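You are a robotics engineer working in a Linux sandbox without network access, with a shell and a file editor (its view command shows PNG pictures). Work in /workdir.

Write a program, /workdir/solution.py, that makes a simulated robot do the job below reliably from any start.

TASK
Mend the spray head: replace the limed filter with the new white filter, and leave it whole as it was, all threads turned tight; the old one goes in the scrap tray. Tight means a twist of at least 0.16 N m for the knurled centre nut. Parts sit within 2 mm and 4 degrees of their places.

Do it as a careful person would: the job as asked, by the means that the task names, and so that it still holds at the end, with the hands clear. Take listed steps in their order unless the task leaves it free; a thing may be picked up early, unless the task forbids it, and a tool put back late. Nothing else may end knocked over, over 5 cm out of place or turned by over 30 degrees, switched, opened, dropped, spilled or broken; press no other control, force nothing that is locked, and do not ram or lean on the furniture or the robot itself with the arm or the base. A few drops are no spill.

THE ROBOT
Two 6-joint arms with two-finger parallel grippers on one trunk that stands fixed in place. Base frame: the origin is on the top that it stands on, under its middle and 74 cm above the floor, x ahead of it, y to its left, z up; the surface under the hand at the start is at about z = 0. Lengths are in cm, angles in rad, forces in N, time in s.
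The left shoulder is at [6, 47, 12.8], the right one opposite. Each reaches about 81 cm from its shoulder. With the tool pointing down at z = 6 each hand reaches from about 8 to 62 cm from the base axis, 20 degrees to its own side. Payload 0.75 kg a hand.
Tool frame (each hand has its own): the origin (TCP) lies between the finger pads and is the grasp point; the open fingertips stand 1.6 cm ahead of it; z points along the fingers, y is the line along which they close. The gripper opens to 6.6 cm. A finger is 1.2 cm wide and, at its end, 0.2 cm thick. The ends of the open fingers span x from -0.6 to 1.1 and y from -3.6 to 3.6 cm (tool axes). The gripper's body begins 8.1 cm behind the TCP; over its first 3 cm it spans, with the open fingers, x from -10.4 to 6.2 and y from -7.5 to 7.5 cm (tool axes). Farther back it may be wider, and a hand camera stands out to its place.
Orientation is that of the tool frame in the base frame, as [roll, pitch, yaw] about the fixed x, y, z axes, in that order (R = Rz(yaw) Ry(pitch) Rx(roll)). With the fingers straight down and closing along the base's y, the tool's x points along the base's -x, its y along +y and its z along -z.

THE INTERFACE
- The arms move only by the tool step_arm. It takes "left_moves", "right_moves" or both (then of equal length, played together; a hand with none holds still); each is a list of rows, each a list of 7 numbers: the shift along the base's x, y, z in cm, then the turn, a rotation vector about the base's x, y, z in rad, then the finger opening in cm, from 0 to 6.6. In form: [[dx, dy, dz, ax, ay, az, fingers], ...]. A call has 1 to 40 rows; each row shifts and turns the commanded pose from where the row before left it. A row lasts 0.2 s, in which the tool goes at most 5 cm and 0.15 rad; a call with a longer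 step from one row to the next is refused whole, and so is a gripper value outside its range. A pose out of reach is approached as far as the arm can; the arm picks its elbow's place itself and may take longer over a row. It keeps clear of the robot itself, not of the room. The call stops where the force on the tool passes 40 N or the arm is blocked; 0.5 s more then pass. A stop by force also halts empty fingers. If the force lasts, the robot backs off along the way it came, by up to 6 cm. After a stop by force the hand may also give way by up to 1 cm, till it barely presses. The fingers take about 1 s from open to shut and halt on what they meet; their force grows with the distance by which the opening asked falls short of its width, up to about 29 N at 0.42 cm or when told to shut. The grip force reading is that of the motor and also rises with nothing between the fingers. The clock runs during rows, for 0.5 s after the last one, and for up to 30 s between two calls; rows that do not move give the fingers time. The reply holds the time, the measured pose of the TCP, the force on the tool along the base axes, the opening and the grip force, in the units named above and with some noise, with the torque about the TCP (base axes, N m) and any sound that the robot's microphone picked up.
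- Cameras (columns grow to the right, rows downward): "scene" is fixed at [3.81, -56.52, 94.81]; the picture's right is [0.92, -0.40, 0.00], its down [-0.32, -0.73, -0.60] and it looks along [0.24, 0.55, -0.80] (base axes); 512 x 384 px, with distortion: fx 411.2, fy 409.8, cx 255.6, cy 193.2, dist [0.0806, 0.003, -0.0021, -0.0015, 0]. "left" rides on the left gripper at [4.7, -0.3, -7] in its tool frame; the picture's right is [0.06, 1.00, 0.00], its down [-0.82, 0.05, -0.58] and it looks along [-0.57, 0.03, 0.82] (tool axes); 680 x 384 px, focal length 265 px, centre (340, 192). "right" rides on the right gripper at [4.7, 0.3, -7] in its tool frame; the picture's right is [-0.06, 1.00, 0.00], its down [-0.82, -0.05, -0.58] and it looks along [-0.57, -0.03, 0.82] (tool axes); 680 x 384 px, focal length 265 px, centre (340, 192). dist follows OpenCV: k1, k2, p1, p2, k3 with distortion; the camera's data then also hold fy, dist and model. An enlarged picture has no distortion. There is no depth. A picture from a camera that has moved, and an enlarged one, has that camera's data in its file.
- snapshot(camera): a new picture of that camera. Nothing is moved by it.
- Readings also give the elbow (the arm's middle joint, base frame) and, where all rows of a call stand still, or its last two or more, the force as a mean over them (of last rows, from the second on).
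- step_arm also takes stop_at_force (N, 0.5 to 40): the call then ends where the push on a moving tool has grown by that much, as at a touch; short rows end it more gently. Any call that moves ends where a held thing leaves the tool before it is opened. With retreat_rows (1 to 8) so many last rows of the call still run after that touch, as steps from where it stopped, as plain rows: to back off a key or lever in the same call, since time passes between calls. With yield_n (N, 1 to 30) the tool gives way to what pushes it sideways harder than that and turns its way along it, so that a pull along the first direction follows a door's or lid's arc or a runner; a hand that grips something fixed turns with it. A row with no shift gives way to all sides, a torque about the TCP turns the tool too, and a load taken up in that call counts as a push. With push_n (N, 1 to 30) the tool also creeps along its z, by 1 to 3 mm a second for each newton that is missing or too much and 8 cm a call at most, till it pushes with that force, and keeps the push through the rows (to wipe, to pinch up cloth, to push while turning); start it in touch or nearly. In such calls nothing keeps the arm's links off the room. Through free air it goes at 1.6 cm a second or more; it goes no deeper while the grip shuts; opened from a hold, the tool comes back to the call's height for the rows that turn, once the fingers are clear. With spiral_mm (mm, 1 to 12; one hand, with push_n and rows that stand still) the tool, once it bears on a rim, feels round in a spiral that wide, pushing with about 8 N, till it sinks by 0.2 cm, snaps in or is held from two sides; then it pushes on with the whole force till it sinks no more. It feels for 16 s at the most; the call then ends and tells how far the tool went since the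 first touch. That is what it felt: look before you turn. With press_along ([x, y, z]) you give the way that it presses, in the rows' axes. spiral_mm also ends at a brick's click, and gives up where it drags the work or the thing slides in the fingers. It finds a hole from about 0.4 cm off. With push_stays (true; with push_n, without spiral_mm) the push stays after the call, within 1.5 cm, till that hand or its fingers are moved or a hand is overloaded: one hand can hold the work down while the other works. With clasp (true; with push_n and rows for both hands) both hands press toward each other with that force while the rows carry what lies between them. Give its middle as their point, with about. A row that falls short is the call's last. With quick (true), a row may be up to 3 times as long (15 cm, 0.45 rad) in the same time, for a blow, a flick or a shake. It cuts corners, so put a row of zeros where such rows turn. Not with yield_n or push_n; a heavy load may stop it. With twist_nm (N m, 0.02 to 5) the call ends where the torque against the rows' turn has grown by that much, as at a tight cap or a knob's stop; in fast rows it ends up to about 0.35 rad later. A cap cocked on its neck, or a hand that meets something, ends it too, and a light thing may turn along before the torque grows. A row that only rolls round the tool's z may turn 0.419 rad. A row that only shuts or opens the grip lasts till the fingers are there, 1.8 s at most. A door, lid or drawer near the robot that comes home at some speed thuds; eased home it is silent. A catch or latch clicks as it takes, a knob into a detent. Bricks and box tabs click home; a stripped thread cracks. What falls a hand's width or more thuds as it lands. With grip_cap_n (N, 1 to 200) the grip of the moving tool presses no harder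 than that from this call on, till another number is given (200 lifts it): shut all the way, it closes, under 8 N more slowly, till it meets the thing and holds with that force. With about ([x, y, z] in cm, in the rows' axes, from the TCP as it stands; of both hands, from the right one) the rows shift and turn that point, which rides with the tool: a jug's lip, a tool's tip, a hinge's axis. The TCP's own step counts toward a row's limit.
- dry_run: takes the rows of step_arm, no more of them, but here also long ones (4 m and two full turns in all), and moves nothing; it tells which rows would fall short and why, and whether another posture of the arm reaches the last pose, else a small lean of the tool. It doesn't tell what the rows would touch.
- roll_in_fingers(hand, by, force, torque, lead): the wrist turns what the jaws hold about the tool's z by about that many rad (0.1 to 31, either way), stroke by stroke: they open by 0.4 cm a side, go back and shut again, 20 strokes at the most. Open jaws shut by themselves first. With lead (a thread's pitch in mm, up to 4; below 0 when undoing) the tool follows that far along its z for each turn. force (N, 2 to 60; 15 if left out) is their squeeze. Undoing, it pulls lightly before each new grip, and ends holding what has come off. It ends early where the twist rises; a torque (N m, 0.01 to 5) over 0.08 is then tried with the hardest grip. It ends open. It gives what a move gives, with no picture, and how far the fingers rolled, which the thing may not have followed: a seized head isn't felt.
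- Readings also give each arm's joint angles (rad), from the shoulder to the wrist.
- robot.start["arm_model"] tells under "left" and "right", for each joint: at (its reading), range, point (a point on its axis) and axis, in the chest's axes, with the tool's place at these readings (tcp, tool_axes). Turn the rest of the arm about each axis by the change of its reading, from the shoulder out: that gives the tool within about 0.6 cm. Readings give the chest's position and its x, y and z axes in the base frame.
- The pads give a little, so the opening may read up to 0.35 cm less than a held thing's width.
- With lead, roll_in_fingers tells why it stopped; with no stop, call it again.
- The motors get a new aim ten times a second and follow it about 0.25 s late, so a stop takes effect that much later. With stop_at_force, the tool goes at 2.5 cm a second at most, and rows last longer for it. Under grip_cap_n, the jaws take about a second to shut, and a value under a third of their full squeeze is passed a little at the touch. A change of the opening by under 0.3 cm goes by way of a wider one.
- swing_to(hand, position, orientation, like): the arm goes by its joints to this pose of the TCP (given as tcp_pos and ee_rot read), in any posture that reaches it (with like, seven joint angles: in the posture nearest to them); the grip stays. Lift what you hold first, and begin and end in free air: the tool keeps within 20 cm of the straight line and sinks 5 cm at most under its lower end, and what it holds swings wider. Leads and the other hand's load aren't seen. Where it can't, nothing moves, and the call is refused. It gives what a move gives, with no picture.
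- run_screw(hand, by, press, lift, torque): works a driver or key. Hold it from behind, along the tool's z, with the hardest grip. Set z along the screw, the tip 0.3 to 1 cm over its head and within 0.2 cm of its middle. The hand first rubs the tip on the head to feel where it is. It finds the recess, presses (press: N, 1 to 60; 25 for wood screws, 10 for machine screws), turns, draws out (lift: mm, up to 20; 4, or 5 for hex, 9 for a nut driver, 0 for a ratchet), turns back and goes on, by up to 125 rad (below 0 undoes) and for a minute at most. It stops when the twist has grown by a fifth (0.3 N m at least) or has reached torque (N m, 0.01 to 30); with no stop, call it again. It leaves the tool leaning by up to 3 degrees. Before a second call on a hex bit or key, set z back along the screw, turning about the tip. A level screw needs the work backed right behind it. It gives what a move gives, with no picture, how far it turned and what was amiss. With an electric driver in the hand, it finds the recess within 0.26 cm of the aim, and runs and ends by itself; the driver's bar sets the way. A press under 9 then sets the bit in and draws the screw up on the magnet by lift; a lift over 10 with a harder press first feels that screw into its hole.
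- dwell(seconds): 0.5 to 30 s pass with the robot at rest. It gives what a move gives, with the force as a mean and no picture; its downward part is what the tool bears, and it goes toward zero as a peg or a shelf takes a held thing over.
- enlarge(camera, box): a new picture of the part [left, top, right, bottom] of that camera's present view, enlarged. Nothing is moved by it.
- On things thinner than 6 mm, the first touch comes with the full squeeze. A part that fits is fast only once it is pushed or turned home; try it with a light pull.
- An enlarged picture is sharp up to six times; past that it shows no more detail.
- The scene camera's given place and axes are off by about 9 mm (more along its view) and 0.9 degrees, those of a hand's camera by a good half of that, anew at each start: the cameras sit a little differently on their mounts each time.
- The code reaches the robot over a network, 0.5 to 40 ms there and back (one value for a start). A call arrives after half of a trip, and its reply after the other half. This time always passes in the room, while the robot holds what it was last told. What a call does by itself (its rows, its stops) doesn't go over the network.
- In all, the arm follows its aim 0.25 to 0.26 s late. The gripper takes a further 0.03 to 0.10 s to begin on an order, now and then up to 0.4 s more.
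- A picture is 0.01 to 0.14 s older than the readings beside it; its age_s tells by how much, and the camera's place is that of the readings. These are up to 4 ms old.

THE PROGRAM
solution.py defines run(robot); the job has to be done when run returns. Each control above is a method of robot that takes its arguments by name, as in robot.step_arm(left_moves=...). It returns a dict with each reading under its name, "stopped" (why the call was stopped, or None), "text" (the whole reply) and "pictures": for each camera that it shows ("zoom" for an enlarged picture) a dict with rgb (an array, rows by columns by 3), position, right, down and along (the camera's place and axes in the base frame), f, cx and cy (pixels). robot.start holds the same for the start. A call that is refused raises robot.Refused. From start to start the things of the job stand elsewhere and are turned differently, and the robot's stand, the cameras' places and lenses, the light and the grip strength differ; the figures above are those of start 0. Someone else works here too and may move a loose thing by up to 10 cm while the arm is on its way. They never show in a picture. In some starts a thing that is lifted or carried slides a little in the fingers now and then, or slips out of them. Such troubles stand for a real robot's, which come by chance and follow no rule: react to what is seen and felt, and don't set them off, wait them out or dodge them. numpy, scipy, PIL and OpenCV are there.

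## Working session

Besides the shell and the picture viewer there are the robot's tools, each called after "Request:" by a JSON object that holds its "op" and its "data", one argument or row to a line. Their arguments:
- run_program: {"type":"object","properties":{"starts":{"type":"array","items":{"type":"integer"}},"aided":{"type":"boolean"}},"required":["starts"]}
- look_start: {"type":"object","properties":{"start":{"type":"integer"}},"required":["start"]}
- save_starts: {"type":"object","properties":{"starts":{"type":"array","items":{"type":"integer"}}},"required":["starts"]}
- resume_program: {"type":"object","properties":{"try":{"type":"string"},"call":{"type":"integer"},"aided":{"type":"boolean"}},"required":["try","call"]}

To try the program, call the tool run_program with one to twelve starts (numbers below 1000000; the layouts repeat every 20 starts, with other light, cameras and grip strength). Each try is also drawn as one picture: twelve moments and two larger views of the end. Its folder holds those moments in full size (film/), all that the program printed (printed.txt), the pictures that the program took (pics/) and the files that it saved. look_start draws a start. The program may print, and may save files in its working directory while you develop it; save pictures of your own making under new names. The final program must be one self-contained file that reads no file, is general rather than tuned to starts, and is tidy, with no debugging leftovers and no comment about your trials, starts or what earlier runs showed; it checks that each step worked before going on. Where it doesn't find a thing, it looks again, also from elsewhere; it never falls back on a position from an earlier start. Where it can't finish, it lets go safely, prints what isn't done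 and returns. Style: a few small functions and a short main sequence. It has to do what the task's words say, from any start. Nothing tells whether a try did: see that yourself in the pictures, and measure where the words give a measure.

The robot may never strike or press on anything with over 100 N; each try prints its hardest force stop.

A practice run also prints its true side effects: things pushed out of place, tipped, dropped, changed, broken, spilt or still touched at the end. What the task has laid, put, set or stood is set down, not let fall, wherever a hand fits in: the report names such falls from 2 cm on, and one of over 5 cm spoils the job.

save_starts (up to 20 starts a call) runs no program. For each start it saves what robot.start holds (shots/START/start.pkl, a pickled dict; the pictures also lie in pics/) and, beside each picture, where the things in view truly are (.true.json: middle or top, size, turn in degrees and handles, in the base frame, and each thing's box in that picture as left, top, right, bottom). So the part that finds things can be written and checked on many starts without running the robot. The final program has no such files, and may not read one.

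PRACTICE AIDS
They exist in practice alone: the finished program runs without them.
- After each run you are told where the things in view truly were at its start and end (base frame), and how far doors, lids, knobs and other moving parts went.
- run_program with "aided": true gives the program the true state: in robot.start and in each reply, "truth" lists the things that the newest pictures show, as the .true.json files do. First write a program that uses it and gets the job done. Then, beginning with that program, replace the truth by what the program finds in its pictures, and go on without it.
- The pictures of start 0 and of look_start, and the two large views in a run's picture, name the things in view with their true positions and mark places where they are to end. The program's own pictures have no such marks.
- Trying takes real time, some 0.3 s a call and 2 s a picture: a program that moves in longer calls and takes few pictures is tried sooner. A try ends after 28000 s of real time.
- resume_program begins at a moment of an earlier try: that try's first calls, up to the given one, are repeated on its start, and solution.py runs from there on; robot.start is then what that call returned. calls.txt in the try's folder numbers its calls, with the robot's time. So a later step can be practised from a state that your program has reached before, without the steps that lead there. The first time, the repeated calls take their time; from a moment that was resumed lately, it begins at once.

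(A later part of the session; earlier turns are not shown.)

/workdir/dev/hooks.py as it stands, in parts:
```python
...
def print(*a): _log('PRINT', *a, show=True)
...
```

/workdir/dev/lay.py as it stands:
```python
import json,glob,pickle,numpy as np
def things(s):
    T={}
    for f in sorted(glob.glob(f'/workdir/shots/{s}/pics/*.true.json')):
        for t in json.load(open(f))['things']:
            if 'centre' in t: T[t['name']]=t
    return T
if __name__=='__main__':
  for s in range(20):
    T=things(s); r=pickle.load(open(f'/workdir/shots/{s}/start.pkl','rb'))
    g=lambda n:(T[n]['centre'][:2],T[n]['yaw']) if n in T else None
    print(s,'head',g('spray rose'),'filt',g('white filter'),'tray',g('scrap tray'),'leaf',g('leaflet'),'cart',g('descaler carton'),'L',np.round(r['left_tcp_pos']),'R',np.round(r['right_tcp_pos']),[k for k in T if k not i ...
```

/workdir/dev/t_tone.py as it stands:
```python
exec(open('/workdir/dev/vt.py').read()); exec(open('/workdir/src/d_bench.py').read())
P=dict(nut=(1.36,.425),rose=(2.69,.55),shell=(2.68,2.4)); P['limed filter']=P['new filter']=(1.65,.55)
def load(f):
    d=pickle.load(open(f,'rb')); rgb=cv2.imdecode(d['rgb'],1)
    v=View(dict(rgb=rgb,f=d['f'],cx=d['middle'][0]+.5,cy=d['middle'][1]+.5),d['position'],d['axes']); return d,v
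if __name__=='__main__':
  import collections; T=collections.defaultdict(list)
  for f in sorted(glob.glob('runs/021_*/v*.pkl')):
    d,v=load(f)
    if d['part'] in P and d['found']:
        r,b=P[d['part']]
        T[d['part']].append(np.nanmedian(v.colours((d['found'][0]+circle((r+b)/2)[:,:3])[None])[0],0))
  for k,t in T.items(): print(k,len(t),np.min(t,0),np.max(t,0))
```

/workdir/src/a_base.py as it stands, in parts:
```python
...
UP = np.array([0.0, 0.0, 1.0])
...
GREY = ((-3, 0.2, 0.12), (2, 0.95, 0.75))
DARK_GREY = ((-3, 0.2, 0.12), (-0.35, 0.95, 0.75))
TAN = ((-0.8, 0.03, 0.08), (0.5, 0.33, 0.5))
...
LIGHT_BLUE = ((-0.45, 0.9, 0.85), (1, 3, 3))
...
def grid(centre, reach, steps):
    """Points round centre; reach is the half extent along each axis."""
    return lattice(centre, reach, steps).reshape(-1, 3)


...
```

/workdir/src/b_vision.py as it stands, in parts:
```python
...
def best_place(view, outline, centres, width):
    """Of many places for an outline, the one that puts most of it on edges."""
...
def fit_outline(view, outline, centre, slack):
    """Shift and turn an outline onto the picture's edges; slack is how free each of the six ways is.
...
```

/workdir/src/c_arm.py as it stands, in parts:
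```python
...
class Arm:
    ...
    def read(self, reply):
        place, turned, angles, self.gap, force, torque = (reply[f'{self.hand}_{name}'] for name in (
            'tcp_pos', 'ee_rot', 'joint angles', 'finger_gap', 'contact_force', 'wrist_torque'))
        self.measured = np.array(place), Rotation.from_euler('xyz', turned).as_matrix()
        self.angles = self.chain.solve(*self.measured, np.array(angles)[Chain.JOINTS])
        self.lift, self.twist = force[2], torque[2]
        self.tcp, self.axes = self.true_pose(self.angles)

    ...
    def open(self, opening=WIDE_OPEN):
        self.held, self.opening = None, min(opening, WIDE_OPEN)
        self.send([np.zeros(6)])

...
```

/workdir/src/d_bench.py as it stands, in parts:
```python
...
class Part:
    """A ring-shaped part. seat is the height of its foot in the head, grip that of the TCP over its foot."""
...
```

```bash
cd /workdir; for s in 0 1 2 3 5 6 7 8; do echo "== $s"; grep -E "face v" runs/022_start$s/log.txt | grep -E "rose|shell" | head -9 | sed -E 's/ +/ /g; s/off guess \[[^]]*\]//; s/cpu.*//' | cut -c1-130; done
```

```text
== 0
 116.3 #75 face v015_rose [30.74 19.03 11.7 ] share 0.82 lean [ 0.2 -0.2]  err [-0.06 0.03 -0.1 ] tilt 0 
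 126.8 #84 face v016_rose [44.13 13.22 18. ] share 0.99 lean [-0.4 0. ]  err [-0.07 -0.08 -0.1 ] tilt 0 
 142.6 #96 face v017_shell [30.85 19.02 10.56] share 0.86 lean [0.9 0.3]  err [ 0.05 0.02 -0.24] tilt 0 
 154.5 #107 face v018_shell [42.58 27.94 19.18] share 0.97 lean [0.5 0.6]  err [ 0.08 0.04 -0.22] tilt 0 
 233.7 #180 face v028_shell [42.96 28.07 2.84] share 0.75 lean [-2.4 -0.1]  err [-0.04 0.07 -0.16] tilt 0 
 236.1 #183 face v029_shell [43.05 28.03 2.81] share 0.88 lean [ 0.6 -0.2]  err [ 0.05 0.03 -0.19] tilt 0 
 237.4 #185 face v030_shell [43.06 27.98 2.8 ] share 0.93 lean [ 0.9 -1. ]  err [ 0.06 -0.02 -0.2 ] tilt 0 
 248.5 #195 face v031_shell [30.62 19.07 18.99] share 0.97 lean [ 1.2 -0.1]  err [ 0.12 0.07 -0.21] tilt 0 
 264.7 #212 face v032_shell [30.8 19. 10.51] share 0.84 lean [ 0.1 -0. ]  err [-0. 0. -0.29] tilt 0 
== 1
 134.6 #94 face v022_rose [20.71 -0.67 11.76] share 0.86 lean [0.1 0.2]  err [-0.09 0.33 -0.04] tilt 0 
 149.2 #107 face v023_rose [11.43 13.26 18.23] share 1.0 lean [0.5 0.5]  err [ 0.13 0.46 -0.07] tilt 0 
 166.8 #123 face v024_shell None share 0.32 lean None off guess None err None tilt 0 
 172.1 #130 face v025_shell None share 0.4 lean None off guess None err None tilt 0 
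 172.1 #131 face v026_shell None share 0.36 lean None off guess None err None tilt 0 
 176.4 #133 face v027_shell [12.04 13.85 3. ] share 0.65 lean [-1. -1.9]  err [0.44 1.35 0. ] tilt 0 
 179.8 #135 face v028_shell None share 0.2 lean None off guess None err None tilt 0 
 182.7 #137 face v029_shell [11.93 13.67 3. ] share 0.69 lean [-1. -0.9]  err [ 0.33 1.17 -0. ] tilt 0 
 186.5 #139 face v030_shell None share 0.16 lean None off guess None err None tilt 0 
== 2
 112.8 #75 face v015_rose [20.39 3.44 11.6 ] share 0.82 lean [-0. 0.1]  err [-0.41 -0.56 -0.2 ] tilt 0 
 122.9 #84 face v016_rose [20.17 18.87 18.2 ] share 1.0 lean [-0.2 0.7]  err [-0.43 -0.63 0. ] tilt 1 
 134.2 #93 face v017_rose None share 0.4 lean None off guess None err None tilt 4 
 144.6 #103 face v018_rose None share 0.25 lean None off guess None err None tilt 0 
 147.8 #105 face v019_rose [22.41 22.15 1.4 ] share 0.68 lean [ 0.3 -1.6]  err [ 1.91 2.75 -3. ] tilt 0 
 150.7 #107 face v020_rose None share 0.39 lean None off guess None err None tilt 0 
 152.9 #109 face v021_rose [22.19 21.86 1.4 ] share 0.85 lean [-0.9 -0.7]  err [ 1.69 2.46 -3. ] tilt 0 
 156.0 #111 face v022_rose None share 0.35 lean None off guess None err None tilt 0 
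 157.3 #113 face v023_rose None share 0.38 lean None off guess None err None tilt 0 
== 3
 125.9 #83 face v018_rose [21.12 4.03 11.62] share 0.88 lean [-0. -0.]  err [ 0.32 0.03 -0.18] tilt 0 
 135.9 #91 face v019_rose [11.29 15.81 18.39] share 1.0 lean [0.7 0.2]  err [ 0.39 0.11 -0.11] tilt 0 
 151.7 #105 face v020_shell None share None lean None off guess None err None tilt 0 
 157.4 #112 face v021_shell None share 0.37 lean None off guess None err None tilt 0 
 157.4 #113 face v022_shell None share 0.39 lean None off guess None err None tilt 0 
 161.4 #115 face v023_shell [12.25 17.28 3. ] share 0.65 lean [-0.9 -1.3]  err [0.95 1.48 0. ] tilt 0 
 164.9 #117 face v024_shell None share 0.21 lean None off guess None err None tilt 0 
 167.5 #119 face v025_shell [12.14 17.02 3. ] share 0.74 lean [-0.8 -1.4]  err [0.84 1.22 0. ] tilt 0 
 171.1 #121 face v026_shell None share None lean None off guess None err None tilt 0 
== 5
 118.2 #83 face v015_rose [21.56 4.64 11.76] share 0.86 lean [0.3 0.3]  err [ 0.76 0.64 -0.04] tilt 0 
 129.0 #92 face v016_rose [11.24 16.11 18.23] share 0.99 lean [0.5 1.1]  err [ 0.94 0.81 -0.37] tilt 1 
 142.3 #104 face v017_shell [21.63 4.65 10.66] share 0.82 lean [1.1 0.6]  err [ 0.83 0.65 -0.14] tilt 0 
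 155.1 #116 face v018_shell [21.87 20.37 18.96] share 0.99 lean [0.3 0.4]  err [ 0.77 0.77 -0.44] tilt 1 
 337.4 #289 face v046_shell [21.97 20.58 2.44] share 0.88 lean [0.4 0. ]  err [ 0.67 0.78 -0.56] tilt 0 
 339.5 #292 face v047_shell [21.94 20.46 2.45] share 0.89 lean [-1.4 -0.6]  err [ 0.64 0.66 -0.55] tilt 0 
 340.8 #294 face v048_shell [21.98 20.44 2.55] share 0.9 lean [-1.4 -0.2]  err [ 0.68 0.64 -0.45] tilt 0 
 351.5 #304 face v049_shell [20.97 4.61 18.63] share 0.96 lean [ 1.3 -0.6]  err [ 0.87 0.71 -0.17] tilt 1 
 366.9 #321 face v050_shell [21.56 4.68 10.64] share 0.78 lean [0.8 0.3]  err [ 0.86 0.68 -0.16] tilt 0 
== 6
 116.5 #77 face v017_rose [25.82 19.14 11.71] share 0.81 lean [ 0.7 -0.1]  err [ 0.02 0.14 -0.09] tilt 0 
 126.2 #86 face v018_rose [33.42 7.18 17.7 ] share 0.99 lean [0. 0.3]  err [ 0.02 -0.02 -0.1 ] tilt 0 
 139.8 #97 face v019_shell [25.92 19.14 10.56] share 0.79 lean [0.2 0.4]  err [ 0.12 0.14 -0.24] tilt 0 
 151.1 #107 face v020_shell [27.77 33.85 18.98] share 0.93 lean [-1.3 0.8]  err [ 0.17 0.15 -0.32] tilt 1 
 278.4 #219 face v038_shell [28.12 34.03 2.59] share 0.86 lean [-0.8 -2. ]  err [ 0.12 0.23 -0.41] tilt 0 
 280.8 #222 face v039_shell [28.05 33.98 2.63] share 0.89 lean [-0.6 -1.4]  err [ 0.05 0.18 -0.37] tilt 0 
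 282.1 #224 face v040_shell None share None lean None off guess None err None tilt 0 
 287.4 #230 face v041_shell [33. 32.78 3. ] share 0.67 lean [-0.2 0.5]  err [ 0. 0.18 -0. ] tilt 0 
 289.1 #232 face v042_shell [33.11 32.68 2.76] share 0.75 lean [-1.8 -0.3]  err [ 0.11 0.08 -0.24] tilt 0 
== 7
 115.2 #77 face v015_rose [15.69 13.42 11.71] share 0.86 lean [-0.1 0.2]  err [-0.11 -0.58 -0.09] tilt 0 
 125.8 #86 face v016_rose [26.02 32.5 18.04] share 1.0 lean [0.5 0.9]  err [ 0.02 -0.3 0.04] tilt 1 
 140.8 #99 face v017_shell [15.79 13.4 10.57] share 0.95 lean [0. 0.2]  err [-0.01 -0.6 -0.23] tilt 0 
 153.1 #109 face v018_shell [30.11 42.84 19.39] share 0.99 lean [-0.3 -0.2]  err [ 0.11 -0.06 -0.01] tilt 1 
 313.2 #248 face v040_shell [30.98 43.19 3.17] share 0.67 lean [0.1 0.9]  err [-0.02 0.09 0.17] tilt 0 
 315.6 #251 face v041_shell [31.03 43.12 3.01] share 0.78 lean [0.4 1.3]  err [0.03 0.02 0.01] tilt 0 
 317.7 #254 face v042_shell None share None lean None off guess None err None tilt 0 
 322.9 #260 face v043_shell [37.71 44.7 3. ] share 0.61 lean [-1.9 0.1]  err [0.01 0.1 0. ] tilt 0 
 324.9 #262 face v044_shell [37.73 44.77 2.98] share 0.76 lean [0.1 0.7]  err [ 0.03 0.17 -0.02] tilt 0 
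== 8
 123.3 #82 face v015_rose [30.47 3.81 11.75] share 0.82 lean [0.2 0.2]  err [-0.33 -0.19 -0.05] tilt 0 
 139.6 #97 face v016_rose [11.47 13.15 17.73] share 1.0 lean [0.7 0.7]  err [-0.33 -0.25 0.03] tilt 0 
 155.7 #110 face v017_shell [30.59 3.84 10.62] share 0.83 lean [0.9 0.2]  err [-0.21 -0.16 -0.18] tilt 0 
 168.2 #121 face v018_shell [24.74 21.57 19.09] share 0.93 lean [0.2 0.6]  err [-0.06 -0.23 -0.01] tilt 1 
 295.8 #236 face v036_shell [25. 21.91 2.87] share 0.85 lean [-1.6 0.7]  err [-0.2 -0.19 -0.13] tilt 0 
 298.2 #239 face v037_shell [25.01 21.91 2.89] share 0.9 lean [-2. -0.1]  err [-0.19 -0.19 -0.11] tilt 0 
 299.5 #241 face v038_shell [25.03 21.92 2.87] share 0.89 lean [-1.7 -0.2]  err [-0.17 -0.18 -0.13] tilt 0 
 312.3 #253 face v039_shell [30.34 3.98 18.33] share 0.64 lean [3.9 2.4]  err [-0.26 -0.12 -0.27] tilt 0 
 332.7 #273 face v040_shell [30.45 3.79 10.67] share 0.8 lean [-0.7 0.1]  err [-0.25 -0.21 -0.13] tilt 0 
```

```bash
cd /workdir; sed -n '/#6[0-9] /p;/#7[0-3] /p' runs/022_start6/log.txt | cut -c1-170 | grep -v best_yaw| head -24; echo; sed -n '/#25[0-9] /p;/#26[0-9] /p;/#27[0-4] /p' runs/022_start8/log.txt | cut -c1-150| head -34; echo;  grep -E "#17[0-5] " runs/022_start1/log.txt | cut -c1-150; grep -h in_hand runs/022_*/log.txt | sed -E 's/.*in_hand//' | tr -d '()[]' | sed 's/array//g' | awk '{printf "%s | ", $0} NR%3==0 {print ""}' | sed -E 's/ +/ /g'
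```

```text
  95.9 #60    move left [25.8  18.98 15.28] 0.3  err [ 0.1  -0.05 -0.01] rot [0.1 0.  0.6] Fz -2.8 gap 2.57
  97.0 #61    move left [25.9  18.93 17.27] 0.7  err [ 0.03 -0.04 -0.07] rot [0.1 0.  0. ] Fz -2.9 gap 2.57
  97.8 #62    move left [25.9  18.93 18.5 ] 2.5  err [-0.05  0.09  0.1 ] rot [ 0.1 -0.   0.1] Fz -3.3 gap 2.57
  97.8 #62    free_spot nut [13. 19.  0.]
  97.8 #62    > set_down left [13. 19.  0.]
 103.3 #63      move left [13.  19.  18.5]  err [ 0.04 -0.01 -0.02] rot [-0.5 -0.1  0.2] Fz -0.1 gap 2.51
 103.3 #64        TRUTH knurled centre nut [25.8, 19.0, 12.5] -> [13.1, 18.7, 17.1] tilt 1 yaw -116.0
 103.3 #64        face v014_nut [13.43 18.68 17.36] share 0.79 lean [ 1.4 -3.6] off guess [ 0.6  -0.48 -0.57] err [ 0.33 -0.02 -0.44] tilt 1 cpu 0.2
 103.3 #64      in_hand left (array([-0.4 ,  0.07,  2.52]), array([-0.07, -0.04, -1.  ]))
 104.8 #65        SOUND heard: thud
 104.8 #65        ! move the nut is not in the fingers
 104.8 #65      ! set_down the nut is not in the fingers
 104.8 #65    ! undo the nut is not in the fingers
 104.8 #65  PRINT the nut is not in the fingers.
 104.8 #65  > let_go
 105.8 #66      STOPPED stopped in row 2 (left hand): the held thing left the tool; the commanded pose is now the measured one
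 105.8 #66      ! move the left arm was stopped on its way
 105.8 #66    ! let_go the left arm was stopped on its way
 105.8 #66  PRINT the left arm was stopped on its way.
 105.8 #66  > let_go
 107.3 #67    move left [12.46 19.39 11.38] 0.7  err [ 0.16 -0.31  0.33] rot [-1.1 -0.2  0.1] Fz -3.6 gap 0.03
 108.4 #68    move left [12.46 19.39 18.5 ] 2.5  err [-0.05 -0.15  0.06] rot [-0.8 -0.2 -0.1] Fz -4.0 gap 0.03
 109.9 #70  > locate nut
 111.8 #71    move left [12.52 19.33 18.5 ]  err [-0.17  0.19 -0.31] rot [ 1.2  0.3 -0. ] Fz -2.0 gap 6.59

 308.9 #250     move left [25.32 21.95  4.41] 0.7  err [ 0.04 -0.1  -0.26] rot [ 0.1 -0.  -0. ] Fz -4.1 gap 5.23
 310.6 #251     move left [25.32 21.95 18.5 ] 2.5  err [-0.13  0.04 -0.3 ] rot [-0.   0.1 -0. ] Fz -2.4 gap 5.23
 312.3 #252   move left [30.46  3.79 18.5 ]  err [ 0.14  0.17 -0.6 ] rot [-0.1  0.1  0.4] Fz -3.8 gap 5.23
 312.3 #252   > slide_on left 7.8
 312.3 #253       TRUTH chrome shell [25.2, 22.1, 1.5] -> [30.6, 4.1, 17.1] tilt 0 yaw -96.0
 312.3 #253       face v039_shell [30.34  3.98 18.33] share 0.64 lean [3.9 2.4] off guess [0.01 0.02 0.12] err [-0.26 -0.12 -0.27] tilt 0 cpu 0.2
 312.3 #253     in_hand left (array([ 0.46, -0.1 ,  2.57]), array([-0.07,  0.04, -1.  ]))
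 313.3 #254     move left [30.79  3.89 17.09] 2.5  err [ 0.06 -0.07 -0.84] rot [ 0.8  0.5 -0.1] Fz 1.0 gap 5.23
 314.1 #255     move left [30.79  3.89 17.09] 2.5  err [ 0.03 -0.07 -0.68] rot [ 0.6  0.1 -0.1] Fz 1.0 gap 5.23
 315.0 #256     move left [30.79  3.89 17.09] 2.5  err [ 0.06 -0.01  0.23] rot [-0.1 -0.3  0.1] Fz -2.7 gap 5.23
 316.0 #257     move left [30.79  3.89 16.09] 2.5  err [-0.01  0.04  0.05] rot [-0.2 -0.   0.1] Fz 1.6 gap 5.23
 316.9 #258       move left [30.79  3.89 15.59] 0.4  err [ 0.08 -0.01  0.23] rot [-0.4 -0.1  0.2] Fz 2.0 gap 5.23
 317.8 #259       move left [30.79  3.89 15.27] 0.4  err [0.03 0.01 0.42] rot [-0.3 -0.  -0.2] Fz 1.7 gap 5.23
 318.8 #260       move left [30.79  3.89 15.14] 0.4  err [-0.01  0.02  0.05] rot [ 0.  -0.3 -0.2] Fz 2.4 gap 5.23
 319.7 #261       move left [30.79  3.89 14.64] 0.4  err [-0.07 -0.11 -0.09] rot [0.2 0.2 0.1] Fz 2.9 gap 5.23
 320.9 #262       move left [30.79  3.89 14.  ] 0.4  err [-0.03  0.09 -0.25] rot [0.4 0.3 0.1] Fz 1.1 gap 5.23
 321.8 #263       move left [30.79  3.89 13.2 ] 0.4  err [ 0.17  0.02 -0.02] rot [-0.1 -0.   0.2] Fz 1.5 gap 5.23
 322.7 #264       move left [30.79  3.89 12.63] 0.4  err [-0.06 -0.05  0.16] rot [-0.1 -0.2 -0.2] Fz 0.2 gap 5.23
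 324.5 #265       move left [30.79  3.89 12.24] 0.4  err [-0.06 -0.04 -0.01] rot [-0.2 -0.2  0.2] Fz 0.6 gap 5.23
 325.4 #266       move left [30.79  3.89 11.68] 0.4  err [ 0.08 -0.08  0.24] rot [-0.2 -0.2  0.2] Fz 2.3 gap 5.23
 326.3 #267       move left [30.79  3.89 11.37] 0.4  err [ 0.11  0.06 -0.05] rot [ 0.1 -0.  -0.3] Fz 3.2 gap 5.23
 327.3 #268       move left [30.79  3.89 10.77] 0.4  err [-0.05  0.07 -0.01] rot [0.1 0.1 0.3] Fz 1.9 gap 5.23
 328.2 #269       move left [30.79  3.89 10.21] 0.4  err [-0.07 -0.01  0.32] rot [-0.1 -0.1  0.1] Fz 1.4 gap 5.23
 329.2 #270       move left [30.79  3.89 10.04] 0.4  err [-0.06 -0.1   0.06] rot [-0.2 -0.2 -0.2] Fz 13.1 gap 5.24
 329.2 #270     lower left [30.79  3.89 10.04] -> False tcp [30.73  3.79 10.09] tilt [ 2.9 -0.2] Fz 13.1 Tz 0.04 gap 5.24 q6 1.10
 330.9 #271   open left 6.5600000000000005 -> None tcp [30.74  3.8  10.09] tilt [ 2.9 -0.2] Fz 0.5 Tz 0.0 gap 6.55 q6 1.10
 332.7 #272   move left [30.46  3.79 16.  ] 1.5  err [ 0.04  0.04 -0.79] rot [ 0.4  0.2 -0.1] Fz -3.7 gap 6.55
 332.7 #273   TRUTH chrome shell [30.6, 4.1, 17.1] -> [30.7, 4.0, 9.3] tilt 0 yaw -97.0
 332.7 #273   face v040_shell [30.45  3.79 10.67] share 0.8 lean [-0.7  0.1] off guess [-0.01 -0.01 -0.13] err [-0.25 -0.21 -0.13] tilt 0 cpu 0.2
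 332.7 #273 > fit rose
 332.7 #273   > pick left rose
 332.7 #273       best_yaw left rose [11.47 13.    2.1 ] 6.6 (0.0, 5.72314105936185)
 332.7 #273     plan_grip left rose (0.0, 6.6, 2.1)
 334.0 #274     move left [30.5   3.83 17.21] 0.7  err [-0.01  0.06 -0.28] rot [0.1 0.2 0. ] Fz -3.9 gap 6.55

 231.0 #170   face v041_shell None share 0.28 lean None off guess None err None tilt 0 cpu 0.6
 233.6 #171   move right [ 28.02 -46.99  27.  ]  err [-0.13  0.14  0.64] rot [-0.3 -1.  -0.4] Fz 3.0 gap 6.59
 235.8 #172   move left [12. 22. 25.]  err [ 0.02 -0.06 -0.43] rot [ 0.6 -0.   0.3] Fz -2.7 gap 6.38
 235.8 #173   face v042_shell [43.1  9.7  3. ] share 0.55 lean [-1.2  1. ] off guess [21.1  9.7  0. ] err [31.5 -2.8  0. ] tilt 0 cpu 0.9
 239.3 #174   move left [43.1  9.7 18.5]  err [-0.52 -0.06 -0.62] rot [ 0.3  0.8 -0.7] Fz -2.8 gap 6.38
 239.3 #175   TRUTH leaflet [39.3, 8.7, 13.3] -> [43.3, 8.0, 13.3] tilt 0 yaw -90.0
 239.3 #175   face v043_shell None share 0.18 lean None off guess None err None tilt 0 cpu 0.4
 left -0.31, 0.05, 2.34, -0.05, -0.02, -1. | left 0.29, 0.01, 2.08, 0., -0., -1. | left 0.31, -0. , 2.65, -0.02, 0.01, -1. | 
 left 0.25, 0.01, 2.38, -0.02, 0. , -1. | left 0.25, -0.03, 2.16, -0.02, 0.03, -1. | left 0.28, 0.01, 2.58, -0.02, 0. , -1. | 
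 left 0.32, 0.01, 2.01, -0.01, -0. , -1. | left 0.04, 0.03, 1.97, -0.05, -0.01, -1. | left -0.37, -0.02, 2.23, 0.04, 0.02, -1. | 
 left 0.23, -0.01, 1.58, -0.01, 0.01, -1. | left -0.33, 0. , 2.51, 0.02, 0.02, -1. | left 0.29, 0. , 1.94, -0., 0., -1. | 
 the rose sits badly in the fingers | left 0.24, 0.02, 2.2 , -0.02, -0. , -1. | right 0.45, -0. , 1.97, -0.02, -0.01, -1. | 
 right 0.28, -0.02, 2.11, 0., -0., -1. | left 0.22, 0.01, 2.18, 0.02, 0. , -1. | left -0.41, 0.01, 2.32, 0.04, -0.01, -1. | 
 left 0.42, -0.01, 1.88, -0.01, -0. , -1. | left -0.29, 0.04, 2.96, -0.1 , 0.01, -0.99 | left 0.21, 0.02, 2.07, -0.01, 0. , -1. | 
 left 0.28, 0.04, 2.74, -0.01, 0. , -1. | left 0.4 , 0.04, 2.21, -0.02, -0.01, -1. | right 0.42, 0.01, 2.08, -0.01, -0.01, -1. | 
 right 0.24, -0.04, 1.75, 0.21, 0.04, -0.98 | left 0.28, 0.03, 2.34, 0.01, 0.01, -1. | left 0.3 , 0.05, 2.76, -0.01, -0.01, -1. | 
 left 0.33, 0.02, 1.87, -0.01, 0.01, -1. | left -0.13, 0.07, 1.88, -0.01, -0. , -1. | left -0.4 , 0.07, 2.52, -0.07, -0.04, -1. | 
 left 0.34, 0.01, 2.14, -0., 0., -1. | left 0.24, -0.01, 2.61, 0.01, 0.01, -1. | left 0.35, 0.02, 2.39, -0.02, -0. , -1. | 
 right 0.22, -0. , 2.09, -0.01, 0. , -1. | left 0.34, -0. , 2.15, -0.03, 0.01, -1. | left 0.18, 0.01, 2.54, -0.01, 0. , -1. | 
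 left 0.34, 0.01, 2.09, -0.01, 0. , -1. | left 0.16, 0.03, 1.9 , -0.06, -0. , -1. | left -0.37, 0.03, 2.42, 0.03, -0. , -1. | 
 left 0.29, -0.01, 2.05, -0.01, 0.01, -1. | left 0.26, 0.01, 2.6 , -0.01, -0. , -1. | left 0.12, -0. , 2.45, -0.01, 0. , -1. | 
 right 0.21, 0. , 2.27, -0.02, -0.02, -1. | right 0.35, -0.02, 2.27, -0.05, -0.01, -1. | left 0.44, 0.01, 2.08, -0.06, -0. , -1. | 
 left 0.45, 0.02, 2.75, -0.01, -0.01, -1. | left 0.33, -0. , 2.07, 0.01, 0. , -1. | left 0.03, 0.04, 1.88, -0.04, -0.01, -1. | 
 left -0.43, 0.01, 2.63, -0. , 0.02, -1. | left 0.28, -0. , 2.06, -0.01, 0.01, -1. | left 0.16, 0.01, 2.67, -0., 0., -1. | 
 left 0.37, 0.03, 2.33, -0.01, -0. , -1. | right 0.26, -0.01, 2.3 , -0.01, -0.01, -1. | left 0.2 , 0.01, 2.23, 0.02, 0.01, -1. | 
 left 0.46, -0.1 , 2.57, -0.07, 0.04, -1. | left 0.14, -0. , 2.1 , 0. , 0.01, -1. | left -0.11, 0.06, 2.36, -0.04, -0.01, -1. | 
```

```bash
cd /workdir; cat > dev/m2.py <<'E'
import sys,glob,numpy as np
from PIL import Image
fs=sys.argv[2:]; cols=int(sys.argv[1]); ims=[Image.open(f).convert('RGB') for f in fs]
ims=[i.crop((i.width//2-215,0,i.width//2+215,i.height)) for i in ims]
w=max(i.width for i in ims);h=max(i.height for i in ims)
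W=Image.new('RGB',(w*cols,h*((len(ims)+cols-1)//cols)))
for k,i in enumerate(ims): W.paste(i,(k%cols*w,k//cols*h))
W.save('/workdir/pics/m.png')
E
grep -h -B1 "in_hand" runs/022_start{0,6,8}/log.txt | grep "_nut" | cut -c1-150;  python3 dev/m2.py 3 runs/022_start0/v014_nut.jpg runs/022_start6/v014_nut.jpg runs/022_start8/v014_nut.jpg $(for s in 0 6 8; do ls runs/022_start$s/v*_nut.jpg | tail -1; done)
```

```text
 101.7 #63        face v014_nut [17.84 18.55 17.64] share 0.83 lean [ 1.2 -2.4] off guess [ 0.52 -0.39 -0.39] err [ 0.14 -0.05 -0.46] tilt 1 cpu 0.2
 310.5 #258       face v041_nut [30.79 19.26 17.95] share 0.86 lean [-0.3  2.5] off guess [-0.14  0.26 -0.02] err [-0.31  0.26 -0.45] tilt 1 cpu 0.3
 103.3 #64        face v014_nut [13.43 18.68 17.36] share 0.79 lean [ 1.4 -3.6] off guess [ 0.6  -0.48 -0.57] err [ 0.33 -0.02 -0.44] tilt 1 cpu 0.2
 369.0 #316       face v056_nut [25.84 19.   17.94] share 0.89 lean [-0.9  3.1] off guess [-0.09  0.18  0.05] err [-0.16  0.3  -0.36] tilt 0 cpu 0.1
 107.7 #69        face v014_nut [21.07 13.04 17.12] share 0.96 lean [-0.   1.1] off guess [ 0.7   0.04 -0.68] err [-0.03 -0.26 -0.38] tilt 3 cpu 0.2
 385.9 #329       face v049_nut [30.31  4.   17.49] share 0.93 lean [0.5 2.1] off guess [-0.11  0.42 -0.41] err [-0.49  0.1  -0.41] tilt 1 cpu 0.2
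```

View /workdir/pics/m.png

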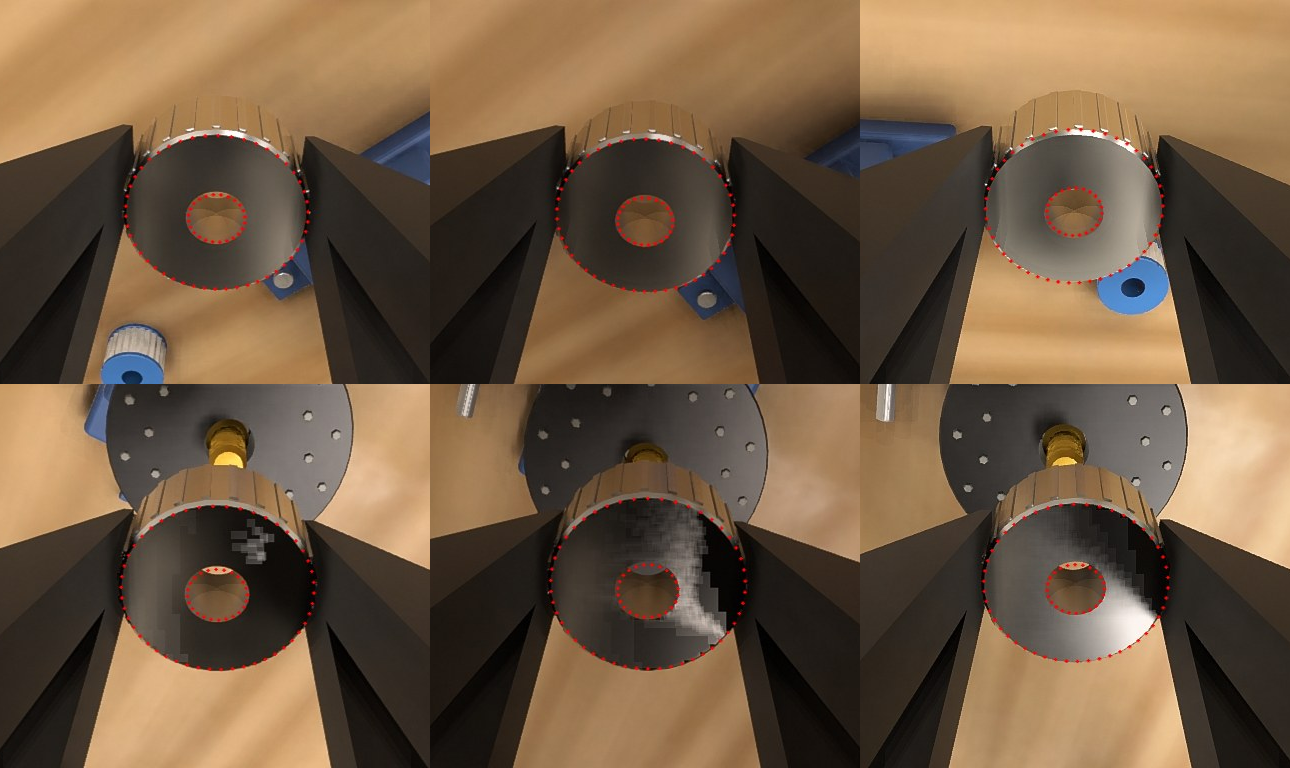

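```bash
cd /workdir; cat > dev/t_err.py <<'E'
exec(open('/workdir/dev/t_tone.py').read().split("if __name__")[0])
import collections
N={'nut':'knurled centre nut','spray head':'knurled centre nut','rose':'spray rose','shell':'chrome shell','limed filter':'limed filter','new filter':'white filter'}
H={'nut':1.4,'spray head':1.4,'rose':1.4,'shell':3,'limed filter':2.5,'new filter':2.5}
T=collections.defaultdict(list)
for f in sorted(glob.glob(sys.argv[1]+'/v*.pkl')):
    d=pickle.load(open(f,'rb')); p=d['part']
    if p in N and d['found'] and N[p] in d['truth'] and d['reach'][2]>0 and p!='spray head':
        t=np.array(d['truth'][N[p]]['centre'])+UP*H[p]/2; e=d['found'][0]-t
        dist=np.linalg.norm(d['position']-t); depth=d['position'][2]-t[2]
        if np.linalg.norm(e)<2 and dist<40: T[p,('hand' if d['lean']==.1 else 'head' if t[2]>8 else 'table'),int(depth//5*5) if d['lean']!=.1 else 0].append((e[2],depth))
for k in sorted(T): a=np.array(T[k]); print(k,len(a),'z err %.2f sd %.2f  rel %.3f'%(a[:,0].mean(),a[:,0].std(),(a[:,0]/a[:,1]).mean()))
E
python3 dev/t_err.py 'runs/02[12]_*'; python3 - <<'E'
import sys; sys.path.insert(0,'/workdir/dev')
from lay import things
print({k:v.get('size') for k,v in things(0).items()})
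E
```

```text
('limed filter', 'hand', 0) 14 z err -0.13 sd 0.18  rel -0.020
('limed filter', 'head', 5) 3 z err -0.15 sd 0.03  rel -0.016
('limed filter', 'head', 10) 5 z err -0.17 sd 0.05  rel -0.016
('limed filter', 'table', 5) 2 z err -0.08 sd 0.04  rel -0.008
('limed filter', 'table', 10) 7 z err -0.05 sd 0.02  rel -0.004
('limed filter', 'table', 15) 10 z err -0.19 sd 0.21  rel -0.011
('limed filter', 'table', 20) 25 z err -0.12 sd 0.20  rel -0.005
('limed filter', 'table', 25) 5 z err -0.14 sd 0.15  rel -0.005
('new filter', 'hand', 0) 11 z err -0.13 sd 0.20  rel -0.020
('new filter', 'head', 10) 8 z err -0.18 sd 0.05  rel -0.015
('new filter', 'table', 5) 5 z err -0.33 sd 0.19  rel -0.034
('new filter', 'table', 10) 6 z err -0.17 sd 0.07  rel -0.017
('new filter', 'table', 15) 11 z err -0.24 sd 0.15  rel -0.015
('new filter', 'table', 20) 12 z err -0.23 sd 0.14  rel -0.010
('nut', 'hand', 0) 16 z err -0.41 sd 0.08  rel -0.056
('nut', 'table', 5) 6 z err -0.31 sd 0.12  rel -0.032
('nut', 'table', 15) 6 z err -0.46 sd 0.12  rel -0.027
('nut', 'table', 20) 7 z err -0.34 sd 0.22  rel -0.014
('rose', 'hand', 0) 16 z err -0.07 sd 0.10  rel -0.010
('rose', 'head', 5) 5 z err -0.09 sd 0.05  rel -0.009
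('rose', 'head', 10) 11 z err -0.06 sd 0.06  rel -0.006
('rose', 'table', 5) 2 z err -0.11 sd 0.10  rel -0.012
('rose', 'table', 10) 4 z err -0.02 sd 0.04  rel -0.002
('rose', 'table', 15) 6 z err 0.01 sd 0.13  rel 0.001
('rose', 'table', 20) 7 z err -0.05 sd 0.18  rel -0.002
('shell', 'hand', 0) 14 z err -0.17 sd 0.13  rel -0.027
('shell', 'head', 5) 5 z err -0.19 sd 0.06  rel -0.020
('shell', 'head', 10) 9 z err -0.20 sd 0.08  rel -0.018
('shell', 'table', 5) 5 z err -0.23 sd 0.11  rel -0.025
('shell', 'table', 10) 6 z err -0.19 sd 0.17  rel -0.015
('shell', 'table', 15) 5 z err -0.22 sd 0.11  rel -0.014
('shell', 'table', 20) 14 z err -0.12 sd 0.18  rel -0.005
{'white filter': [3.3, 3.3, 2.5], 'chrome shell': [5.4, 5.4, 3.0], 'spray rose': [5.5, 5.5, 1.4], 'knurled centre nut': [2.7, 2.7, 1.4], 'leaflet': [42.0, 19.3, 26.5]}
```

```bash
cd /workdir; cat > dev/t_rad2.py <<'E'
exec(open('/workdir/dev/t_tone.py').read().split("if __name__")[0])
import collections
from multiprocessing import Pool
N={'nut':'knurled centre nut','rose':'spray rose','shell':'chrome shell','limed filter':'limed filter','new filter':'white filter'}
C={'nut':(GREY,1.4,[(1.36,.425),(1.31,.425),(1.30,.41),(1.29,.40),(1.31,.44)]),'rose':(DARK_GREY,1.4,[(2.69,.55),(2.67,.55),(2.67,.53)]),'shell':(GREY,3,[(2.68,2.4),(2.65,2.4),(2.63,2.36),(2.65,2.35),(2.62,2.38)]),'limed filter':(TAN,2.5,[(1.65,.55),(1.62,.55),(1.62,.53)]),'new filter':(LIGHT_BLUE,2.5,[(1.65,.55),(1.62,.55),(1.62,.53)])}
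def one(f):
    d,v=load(f); p=d['part']; out=[]
    if p in N and d['found'] and N[p] in d['truth'] and 0<d['reach'][2] and d['reach'][0]<=1.5:
        col,h,opts=C[p]; t=np.array(d['truth'][N[p]]['centre'])+UP*h/2
        if np.linalg.norm(d['found'][0]-t)>2: return []
        for r,b in opts:
            P=Part(p,col,r,b,h); c=best_place(v,P.outline[::2],grid(d['found'][0],(.5,.5,.8),(.1,.1,.4)),.08)
            c,ax,sh=fit_outline(v,P.outline,c,(1,1,d['reach'][2]/2+.01,d['lean'],d['lean'],1e-4))
            out.append(((p,'hand' if d['lean']==.1 else 'free',r,b),c[2]-t[2],sh,np.degrees(np.hypot(*ax[:2,2]))))
    return out
T=collections.defaultdict(list)
for o in Pool(4).map(one,sorted(glob.glob('runs/02[12]_*/v*.pkl'))):
    for k,*x in o: T[k].append(x)
for k in sorted(T): a=np.array(T[k]); print(k,len(a),'z %.2f sd %.2f share %.2f min %.2f lean %.1f max %.1f'%(a[:,0].mean(),a[:,0].std(),a[:,1].mean(),a[:,1].min(),a[:,2].mean(),a[:,2].max()))
E
nproc; time python3 dev/t_rad2.py
```

```text
2
('limed filter', 'free', 1.62, 0.53) 21 z 0.10 sd 0.10 share 0.94 min 0.74 lean 1.2 max 2.1
('limed filter', 'free', 1.62, 0.55) 21 z 0.11 sd 0.08 share 0.90 min 0.72 lean 1.4 max 3.3
('limed filter', 'free', 1.65, 0.55) 21 z -0.11 sd 0.06 share 0.93 min 0.76 lean 1.3 max 3.5
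('limed filter', 'hand', 1.62, 0.53) 14 z -0.01 sd 0.17 share 0.90 min 0.85 lean 1.1 max 1.8
('limed filter', 'hand', 1.62, 0.55) 14 z -0.03 sd 0.19 share 0.93 min 0.80 lean 1.2 max 2.3
('limed filter', 'hand', 1.65, 0.55) 14 z -0.13 sd 0.18 share 0.96 min 0.88 lean 1.1 max 1.8
('new filter', 'free', 1.62, 0.53) 30 z 0.02 sd 0.15 share 0.95 min 0.84 lean 0.8 max 1.8
('new filter', 'free', 1.62, 0.55) 30 z 0.00 sd 0.15 share 0.90 min 0.77 lean 0.8 max 2.0
('new filter', 'free', 1.65, 0.55) 30 z -0.22 sd 0.14 share 0.93 min 0.82 lean 0.8 max 2.0
('new filter', 'hand', 1.62, 0.53) 11 z -0.03 sd 0.12 share 0.82 min 0.76 lean 1.7 max 2.8
('new filter', 'hand', 1.62, 0.55) 11 z -0.04 sd 0.12 share 0.85 min 0.78 lean 2.1 max 3.4
('new filter', 'hand', 1.65, 0.55) 11 z -0.15 sd 0.12 share 0.85 min 0.76 lean 2.1 max 3.3
('nut', 'free', 1.29, 0.4) 12 z 0.32 sd 0.15 share 0.78 min 0.68 lean 1.6 max 2.8
('nut', 'free', 1.3, 0.41) 12 z 0.19 sd 0.14 share 0.79 min 0.69 lean 1.6 max 3.1
('nut', 'free', 1.31, 0.425) 12 z 0.02 sd 0.21 share 0.84 min 0.69 lean 1.5 max 3.1
('nut', 'free', 1.31, 0.44) 12 z -0.03 sd 0.20 share 0.82 min 0.69 lean 1.4 max 2.5
('nut', 'free', 1.36, 0.425) 12 z -0.41 sd 0.14 share 0.78 min 0.68 lean 1.8 max 3.6
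('nut', 'hand', 1.29, 0.4) 16 z -0.01 sd 0.07 share 0.87 min 0.78 lean 2.4 max 6.0
('nut', 'hand', 1.3, 0.41) 16 z -0.07 sd 0.08 share 0.91 min 0.81 lean 2.4 max 6.0
('nut', 'hand', 1.31, 0.425) 16 z -0.14 sd 0.07 share 0.94 min 0.84 lean 2.1 max 5.8
('nut', 'hand', 1.31, 0.44) 16 z -0.17 sd 0.07 share 0.94 min 0.86 lean 1.9 max 5.6
('nut', 'hand', 1.36, 0.425) 16 z -0.41 sd 0.07 share 0.88 min 0.81 lean 2.5 max 6.0
('rose', 'free', 2.67, 0.53) 28 z 0.03 sd 0.10 share 0.91 min 0.79 lean 0.4 max 0.9
('rose', 'free', 2.67, 0.55) 28 z 0.04 sd 0.10 share 0.91 min 0.79 lean 0.5 max 0.9
('rose', 'free', 2.69, 0.55) 28 z -0.05 sd 0.09 share 0.91 min 0.82 lean 0.5 max 1.1
('rose', 'hand', 2.67, 0.53) 16 z -0.03 sd 0.10 share 0.95 min 0.88 lean 0.7 max 1.2
('rose', 'hand', 2.67, 0.55) 16 z -0.01 sd 0.10 share 1.00 min 0.99 lean 0.7 max 1.5
('rose', 'hand', 2.69, 0.55) 16 z -0.07 sd 0.10 share 1.00 min 0.99 lean 0.7 max 1.5
('shell', 'free', 2.62, 2.38) 30 z 0.08 sd 0.13 share 0.66 min 0.54 lean 1.2 max 3.7
('shell', 'free', 2.63, 2.36) 30 z 0.03 sd 0.12 share 0.84 min 0.71 lean 1.2 max 3.6
('shell', 'free', 2.65, 2.35) 30 z -0.04 sd 0.11 share 0.91 min 0.80 lean 0.8 max 3.0
('shell', 'free', 2.65, 2.4) 30 z -0.06 sd 0.12 share 0.69 min 0.57 lean 1.3 max 3.4
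('shell', 'free', 2.68, 2.4) 30 z -0.20 sd 0.11 share 0.86 min 0.78 lean 1.1 max 3.6
('shell', 'hand', 2.62, 2.38) 14 z -0.03 sd 0.12 share 0.91 min 0.83 lean 0.9 max 1.5
('shell', 'hand', 2.63, 2.36) 14 z -0.05 sd 0.12 share 0.93 min 0.64 lean 1.1 max 4.5
('shell', 'hand', 2.65, 2.35) 14 z -0.06 sd 0.13 share 0.91 min 0.64 lean 1.3 max 5.4
('shell', 'hand', 2.65, 2.4) 14 z -0.10 sd 0.13 share 0.93 min 0.78 lean 0.9 max 1.9
('shell', 'hand', 2.68, 2.4) 14 z -0.16 sd 0.12 share 0.95 min 0.92 lean 0.9 max 2.1
real	0m49.812s
user	1m29.182s
sys	0m2.434s
```

```bash
cd /workdir; for d in runs/02[12]_*; do echo -n "$d "; grep -m1 "grip left rose" $d/log.txt | grep -v plan | cut -c1-20 >/dev/null; grep " grip left rose" $d/log.txt | head -1 | sed -E 's/.*tcp//' | tr -d '\n'; grep -m1 "calibrate left \[" $d/log.txt | sed -E 's/.*offsets/ off/'; done; grep -B12 -A14 "0.21,  0.04" runs/022_start5/log.txt | cut -c1-160 | grep -v -E "best_yaw|way_out"
```

```text
runs/021_start10  [21.3  13.76 12.34] tilt [0.1 0.2] Fz 8.1 Tz 0.02 gap 5.4 q6 1.14 off [-1.48  0.52 -0.76  3.01  1.48  0.09] rise -0.03 lens [ 4.19 -0.22 -6.7 ]
runs/021_start4  [30.67 13.84 12.47] tilt [-0.  -0.2] Fz 6.9 Tz -0.01 gap 5.37 q6 0.97 off [ 1.02  0.54  0.   -2.21  0.4  -1.76] rise 0.06 lens [ 4.27 -0.33 -7.  ]
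runs/022_start0  [31.06 19.05 12.38] tilt [ 0.  -0.1] Fz 11.9 Tz -0.01 gap 5.38 q6 0.85 off [ 0.76 -0.04  0.1  -1.58 -0.19 -0.08] rise -0.09 lens [ 4.43 -0.17 -7.17]
runs/022_start1  [20.94 -0.64 11.97] tilt [0.  0.3] Fz -0.3 Tz 0.0 gap 5.4 q6 1.27 off [ 2.02  0.56 -0.34 -5.19  0.02 -0.04] rise -0.25 lens [ 4.01 -0.22 -5.94]
runs/022_start2  [20.74  3.51 12.14] tilt [-0.2  0.1] Fz 9.1 Tz -0.02 gap 5.41 q6 1.27 off [-1.2   0.22 -0.6   3.03  1.38 -1.34] rise 0.11 lens [ 4.86 -0.35 -7.32]
runs/022_start3  [21.45  4.11 12.27] tilt [ 0.1 -0.2] Fz 0.9 Tz 0.04 gap 5.38 q6 1.24 off [ 0.1  -0.11  0.53 -0.21 -0.74 -1.1 ] rise 0.01 lens [ 4.41 -0.2  -6.93]
runs/022_start5  [21.73  4.63 12.41] tilt [-0.1  0.1] Fz 11.8 Tz -0.06 gap 5.39 q6 1.18 off [ 0.75 -0.9   1.17 -1.78 -2.59  1.98] rise -0.35 lens [ 4.72 -0.69 -6.5 ]
runs/022_start6  [26.16 19.17 12.43] tilt [0.2 0. ] Fz 1.8 Tz 0.01 gap 5.38 q6 0.93 off [ 0.78  0.03  0.29 -1.58 -0.4   1.33] rise -0.03 lens [ 4.05 -0.16 -7.35]
runs/022_start7  [15.93 13.39 12.35] tilt [0.2 0.1] Fz 4.6 Tz -0.01 gap 5.38 q6 1.26 off [-1.15  0.59 -0.46  2.19  1.16  2.05] rise 0.02 lens [ 4.52 -0.33 -6.63]
runs/022_start8  [30.73  3.87 12.38] tilt [0.1 0.3] Fz 4.2 Tz 0.01 gap 5.4 q6 1.07 off [ 0.13  0.14  0.27 -0.26  0.31 -1.13] rise 0.18 lens [ 4.56 -0.41 -7.24]
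 275.6 #230     lower right [ 23.9  -16.25   2.34] -> False tcp [ 23.87 -16.32   2.34] tilt [-0.   0.1] Fz 1.2 Tz -0.05 gap 4.89 q6 0.35
 276.8 #231     grip right new filter -> None tcp [ 23.88 -16.36   2.27] tilt [-0.1 -0. ] Fz 7.7 Tz -0.04 gap 3.14 q6 0.35
 278.3 #232     move right [ 23.88 -16.36   4.27] 0.7  err [-0.02 -0.07 -0.12] rot [-0.3  0.  -0. ] Fz -3.2 gap 3.14
 280.0 #233     move right [ 23.88 -16.36  18.5 ] 2.5  err [-0.15  0.05 -0.17] rot [-0.2  0.2  0.4] Fz -3.6 gap 3.14
 280.0 #233   free_spot new filter [13. -5.  0.]
 280.0 #233   > set_down right [13. -5.  0.]
 281.9 #234     move right [15.87 -6.1  18.5 ]  err [ 0.26 -0.11 -0.07] rot [ 0.  -0.   0.2] Fz -2.0 gap 3.14
 282.6 #235     move right [13.  -5.  18.5]  err [ 0.32  0.03 -0.05] rot [-0.4  0.   0. ] Fz -2.6 gap 3.14
 282.6 #236       TRUTH white filter [23.0, -16.5, 1.3] -> [12.4, -5.1, 17.5] tilt 1 yaw 127.0
 282.6 #236       face v040_new_filter [12.56 -4.92 19.14] share 0.59 lean [-11.9   2.5] off guess [-0.49  0.05  0.54] err [0.16 0.18 0.39] tilt 1 cpu 0.3
 282.6 #236     in_hand right (array([ 0.24, -0.04,  1.75]), array([ 0.21,  0.04, -0.98]))
 284.4 #237     move right [13.57 -4.96  8.67] 2.5  err [-0.41  0.08  0.22] rot [-0.1 -0.3  0. ] Fz 2.6 gap 3.14
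 285.5 #238     move right [13.57 -4.96  3.27] 2.5  err [ 0.05 -0.04  0.02] rot [ 0.2 -0.1  0.1] Fz 1.6 gap 3.14
 286.4 #239       move right [13.57 -4.96  2.75] 0.4  err [ 0.13 -0.01  0.04] rot [ 0.1 -0.1  0. ] Fz 2.4 gap 3.14
 287.4 #240       move right [13.57 -4.96  2.23] 0.4  err [0.08 0.04 0.09] rot [ 0.2  0.  -0.3] Fz 8.2 gap 3.14
 287.4 #240     lower right [13.57 -4.96  0.17] -> True tcp [13.64 -4.91  2.33] tilt [-10.8   0.3] Fz 8.2 Tz 0.01 gap 3.14 q6 1.21
 288.3 #241     open right 4.3 -> None tcp [13.52 -5.05  2.15] tilt [-10.9   0.4] Fz 1.9 Tz 0.04 gap 4.27 q6 1.21
 289.8 #242     move right [13.52 -5.05  4.15] 0.7  err [ 0.01 -0.04 -0.35] rot [-0.5  0.1 -0.1] Fz -4.7 gap 4.27
 291.6 #243     move right [13.52 -5.05 18.5 ] 2.5  err [-0.22 -0.12 -0.25] rot [0.2 0.2 0.3] Fz -3.2 gap 4.27
 291.6 #243   > pick left new filter
 292.5 #244     move right [15.85 -6.15 18.5 ]  err [-0.    0.   -0.39] rot [-0.6  0.5 -0.6] Fz 2.3 gap 4.27
 295.3 #245     move right [ 28.01 -47.01  27.  ]  err [-0.81 -0.18  0.04] rot [-0.3 -1.2 -0.4] Fz -4.6 gap 4.27
 295.3 #245     plan_grip left new filter (0.0, 4.9, 2.35)
 298.8 #246     move left [15.9  -6.03 18.5 ]  err [-0.22  0.42  0.86] rot [ 0.   0.3 -0.3] Fz -4.4 gap 6.57
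```

```bash
cd /workdir; sed -n '/> set_aside rose/,/way_out/p' runs/022_start1/log.txt | cut -c1-140 | grep -v -E "best_yaw|plan_grip|TRUTH"; python3 dev/m2.py 3 runs/022_start5/v040_new_filter.jpg runs/022_start8/v039_shell.jpg runs/022_start5/v014_nut.jpg
```

```text
 132.2 #91  > set_aside rose
 132.2 #91    > pick left rose
 133.6 #92      move left [20.71 -0.69 18.5 ]  err [-0.06  0.11 -0.12] rot [-0.1  0.1 -0. ] Fz -3.2 gap 6.58
 134.6 #93      move left [20.98 -0.69 14.8 ] 2.5  err [ 0.15  0.12 -0.36] rot [0.8 0.2 0.1] Fz 3.0 gap 6.58
 134.6 #94      face v022_rose [20.71 -0.67 11.76] share 0.86 lean [0.1 0.2] off guess [-0.    0.02 -0.04] err [-0.09  0.33 -0.04] tilt 0 cp
 135.6 #95      move left [20.98 -0.67 13.76] 2.5  err [ 0.23  0.07 -0.54] rot [0.6 0.1 0. ] Fz 1.9 gap 6.58
 136.3 #96      move left [20.98 -0.67 13.76] 2.5  err [-0.11 -0.02 -0.49] rot [0.5 0.  0. ] Fz 0.6 gap 6.58
 137.1 #97      move left [20.98 -0.67 13.76] 2.5  err [-0.11  0.05  0.03] rot [ 0.2 -0.1  0. ] Fz -3.3 gap 6.58
 137.8 #98      move left [20.98 -0.67 13.76] 2.5  err [-0.05 -0.07  0.28] rot [-0.2 -0.2  0.1] Fz -2.6 gap 6.58
 139.8 #99        move left [20.98 -0.67 13.49] 0.4  err [ 0.02 -0.07  0.25] rot [-0.5  0.1 -0.2] Fz 1.7 gap 6.58
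 140.8 #100       move left [20.98 -0.67 13.19] 0.4  err [ 0.11 -0.06 -0.13] rot [-0.1  0.1  0.2] Fz -0.9 gap 6.58
 141.7 #101       move left [20.98 -0.67 12.51] 0.4  err [ 0.01 -0.07  0.12] rot [0.2 0.1 0.1] Fz 2.2 gap 6.58
 142.9 #102       move left [20.98 -0.67 12.46] 0.4  err [-0.03  0.02 -0.36] rot [ 0.5 -0.1 -0.1] Fz 2.6 gap 6.58
 142.9 #102     lower left [20.98 -0.67 12.46] -> False tcp [20.94 -0.64 12.1 ] tilt [0.1 0.5] Fz 2.6 Tz 0.02 gap 6.58 q6 1.27
 144.3 #103     grip left rose -> None tcp [20.94 -0.64 11.97] tilt [0.  0.3] Fz -0.3 Tz 0.0 gap 5.4 q6 1.27
 144.3 #103     way_out rose [0. 0. 0.]
```

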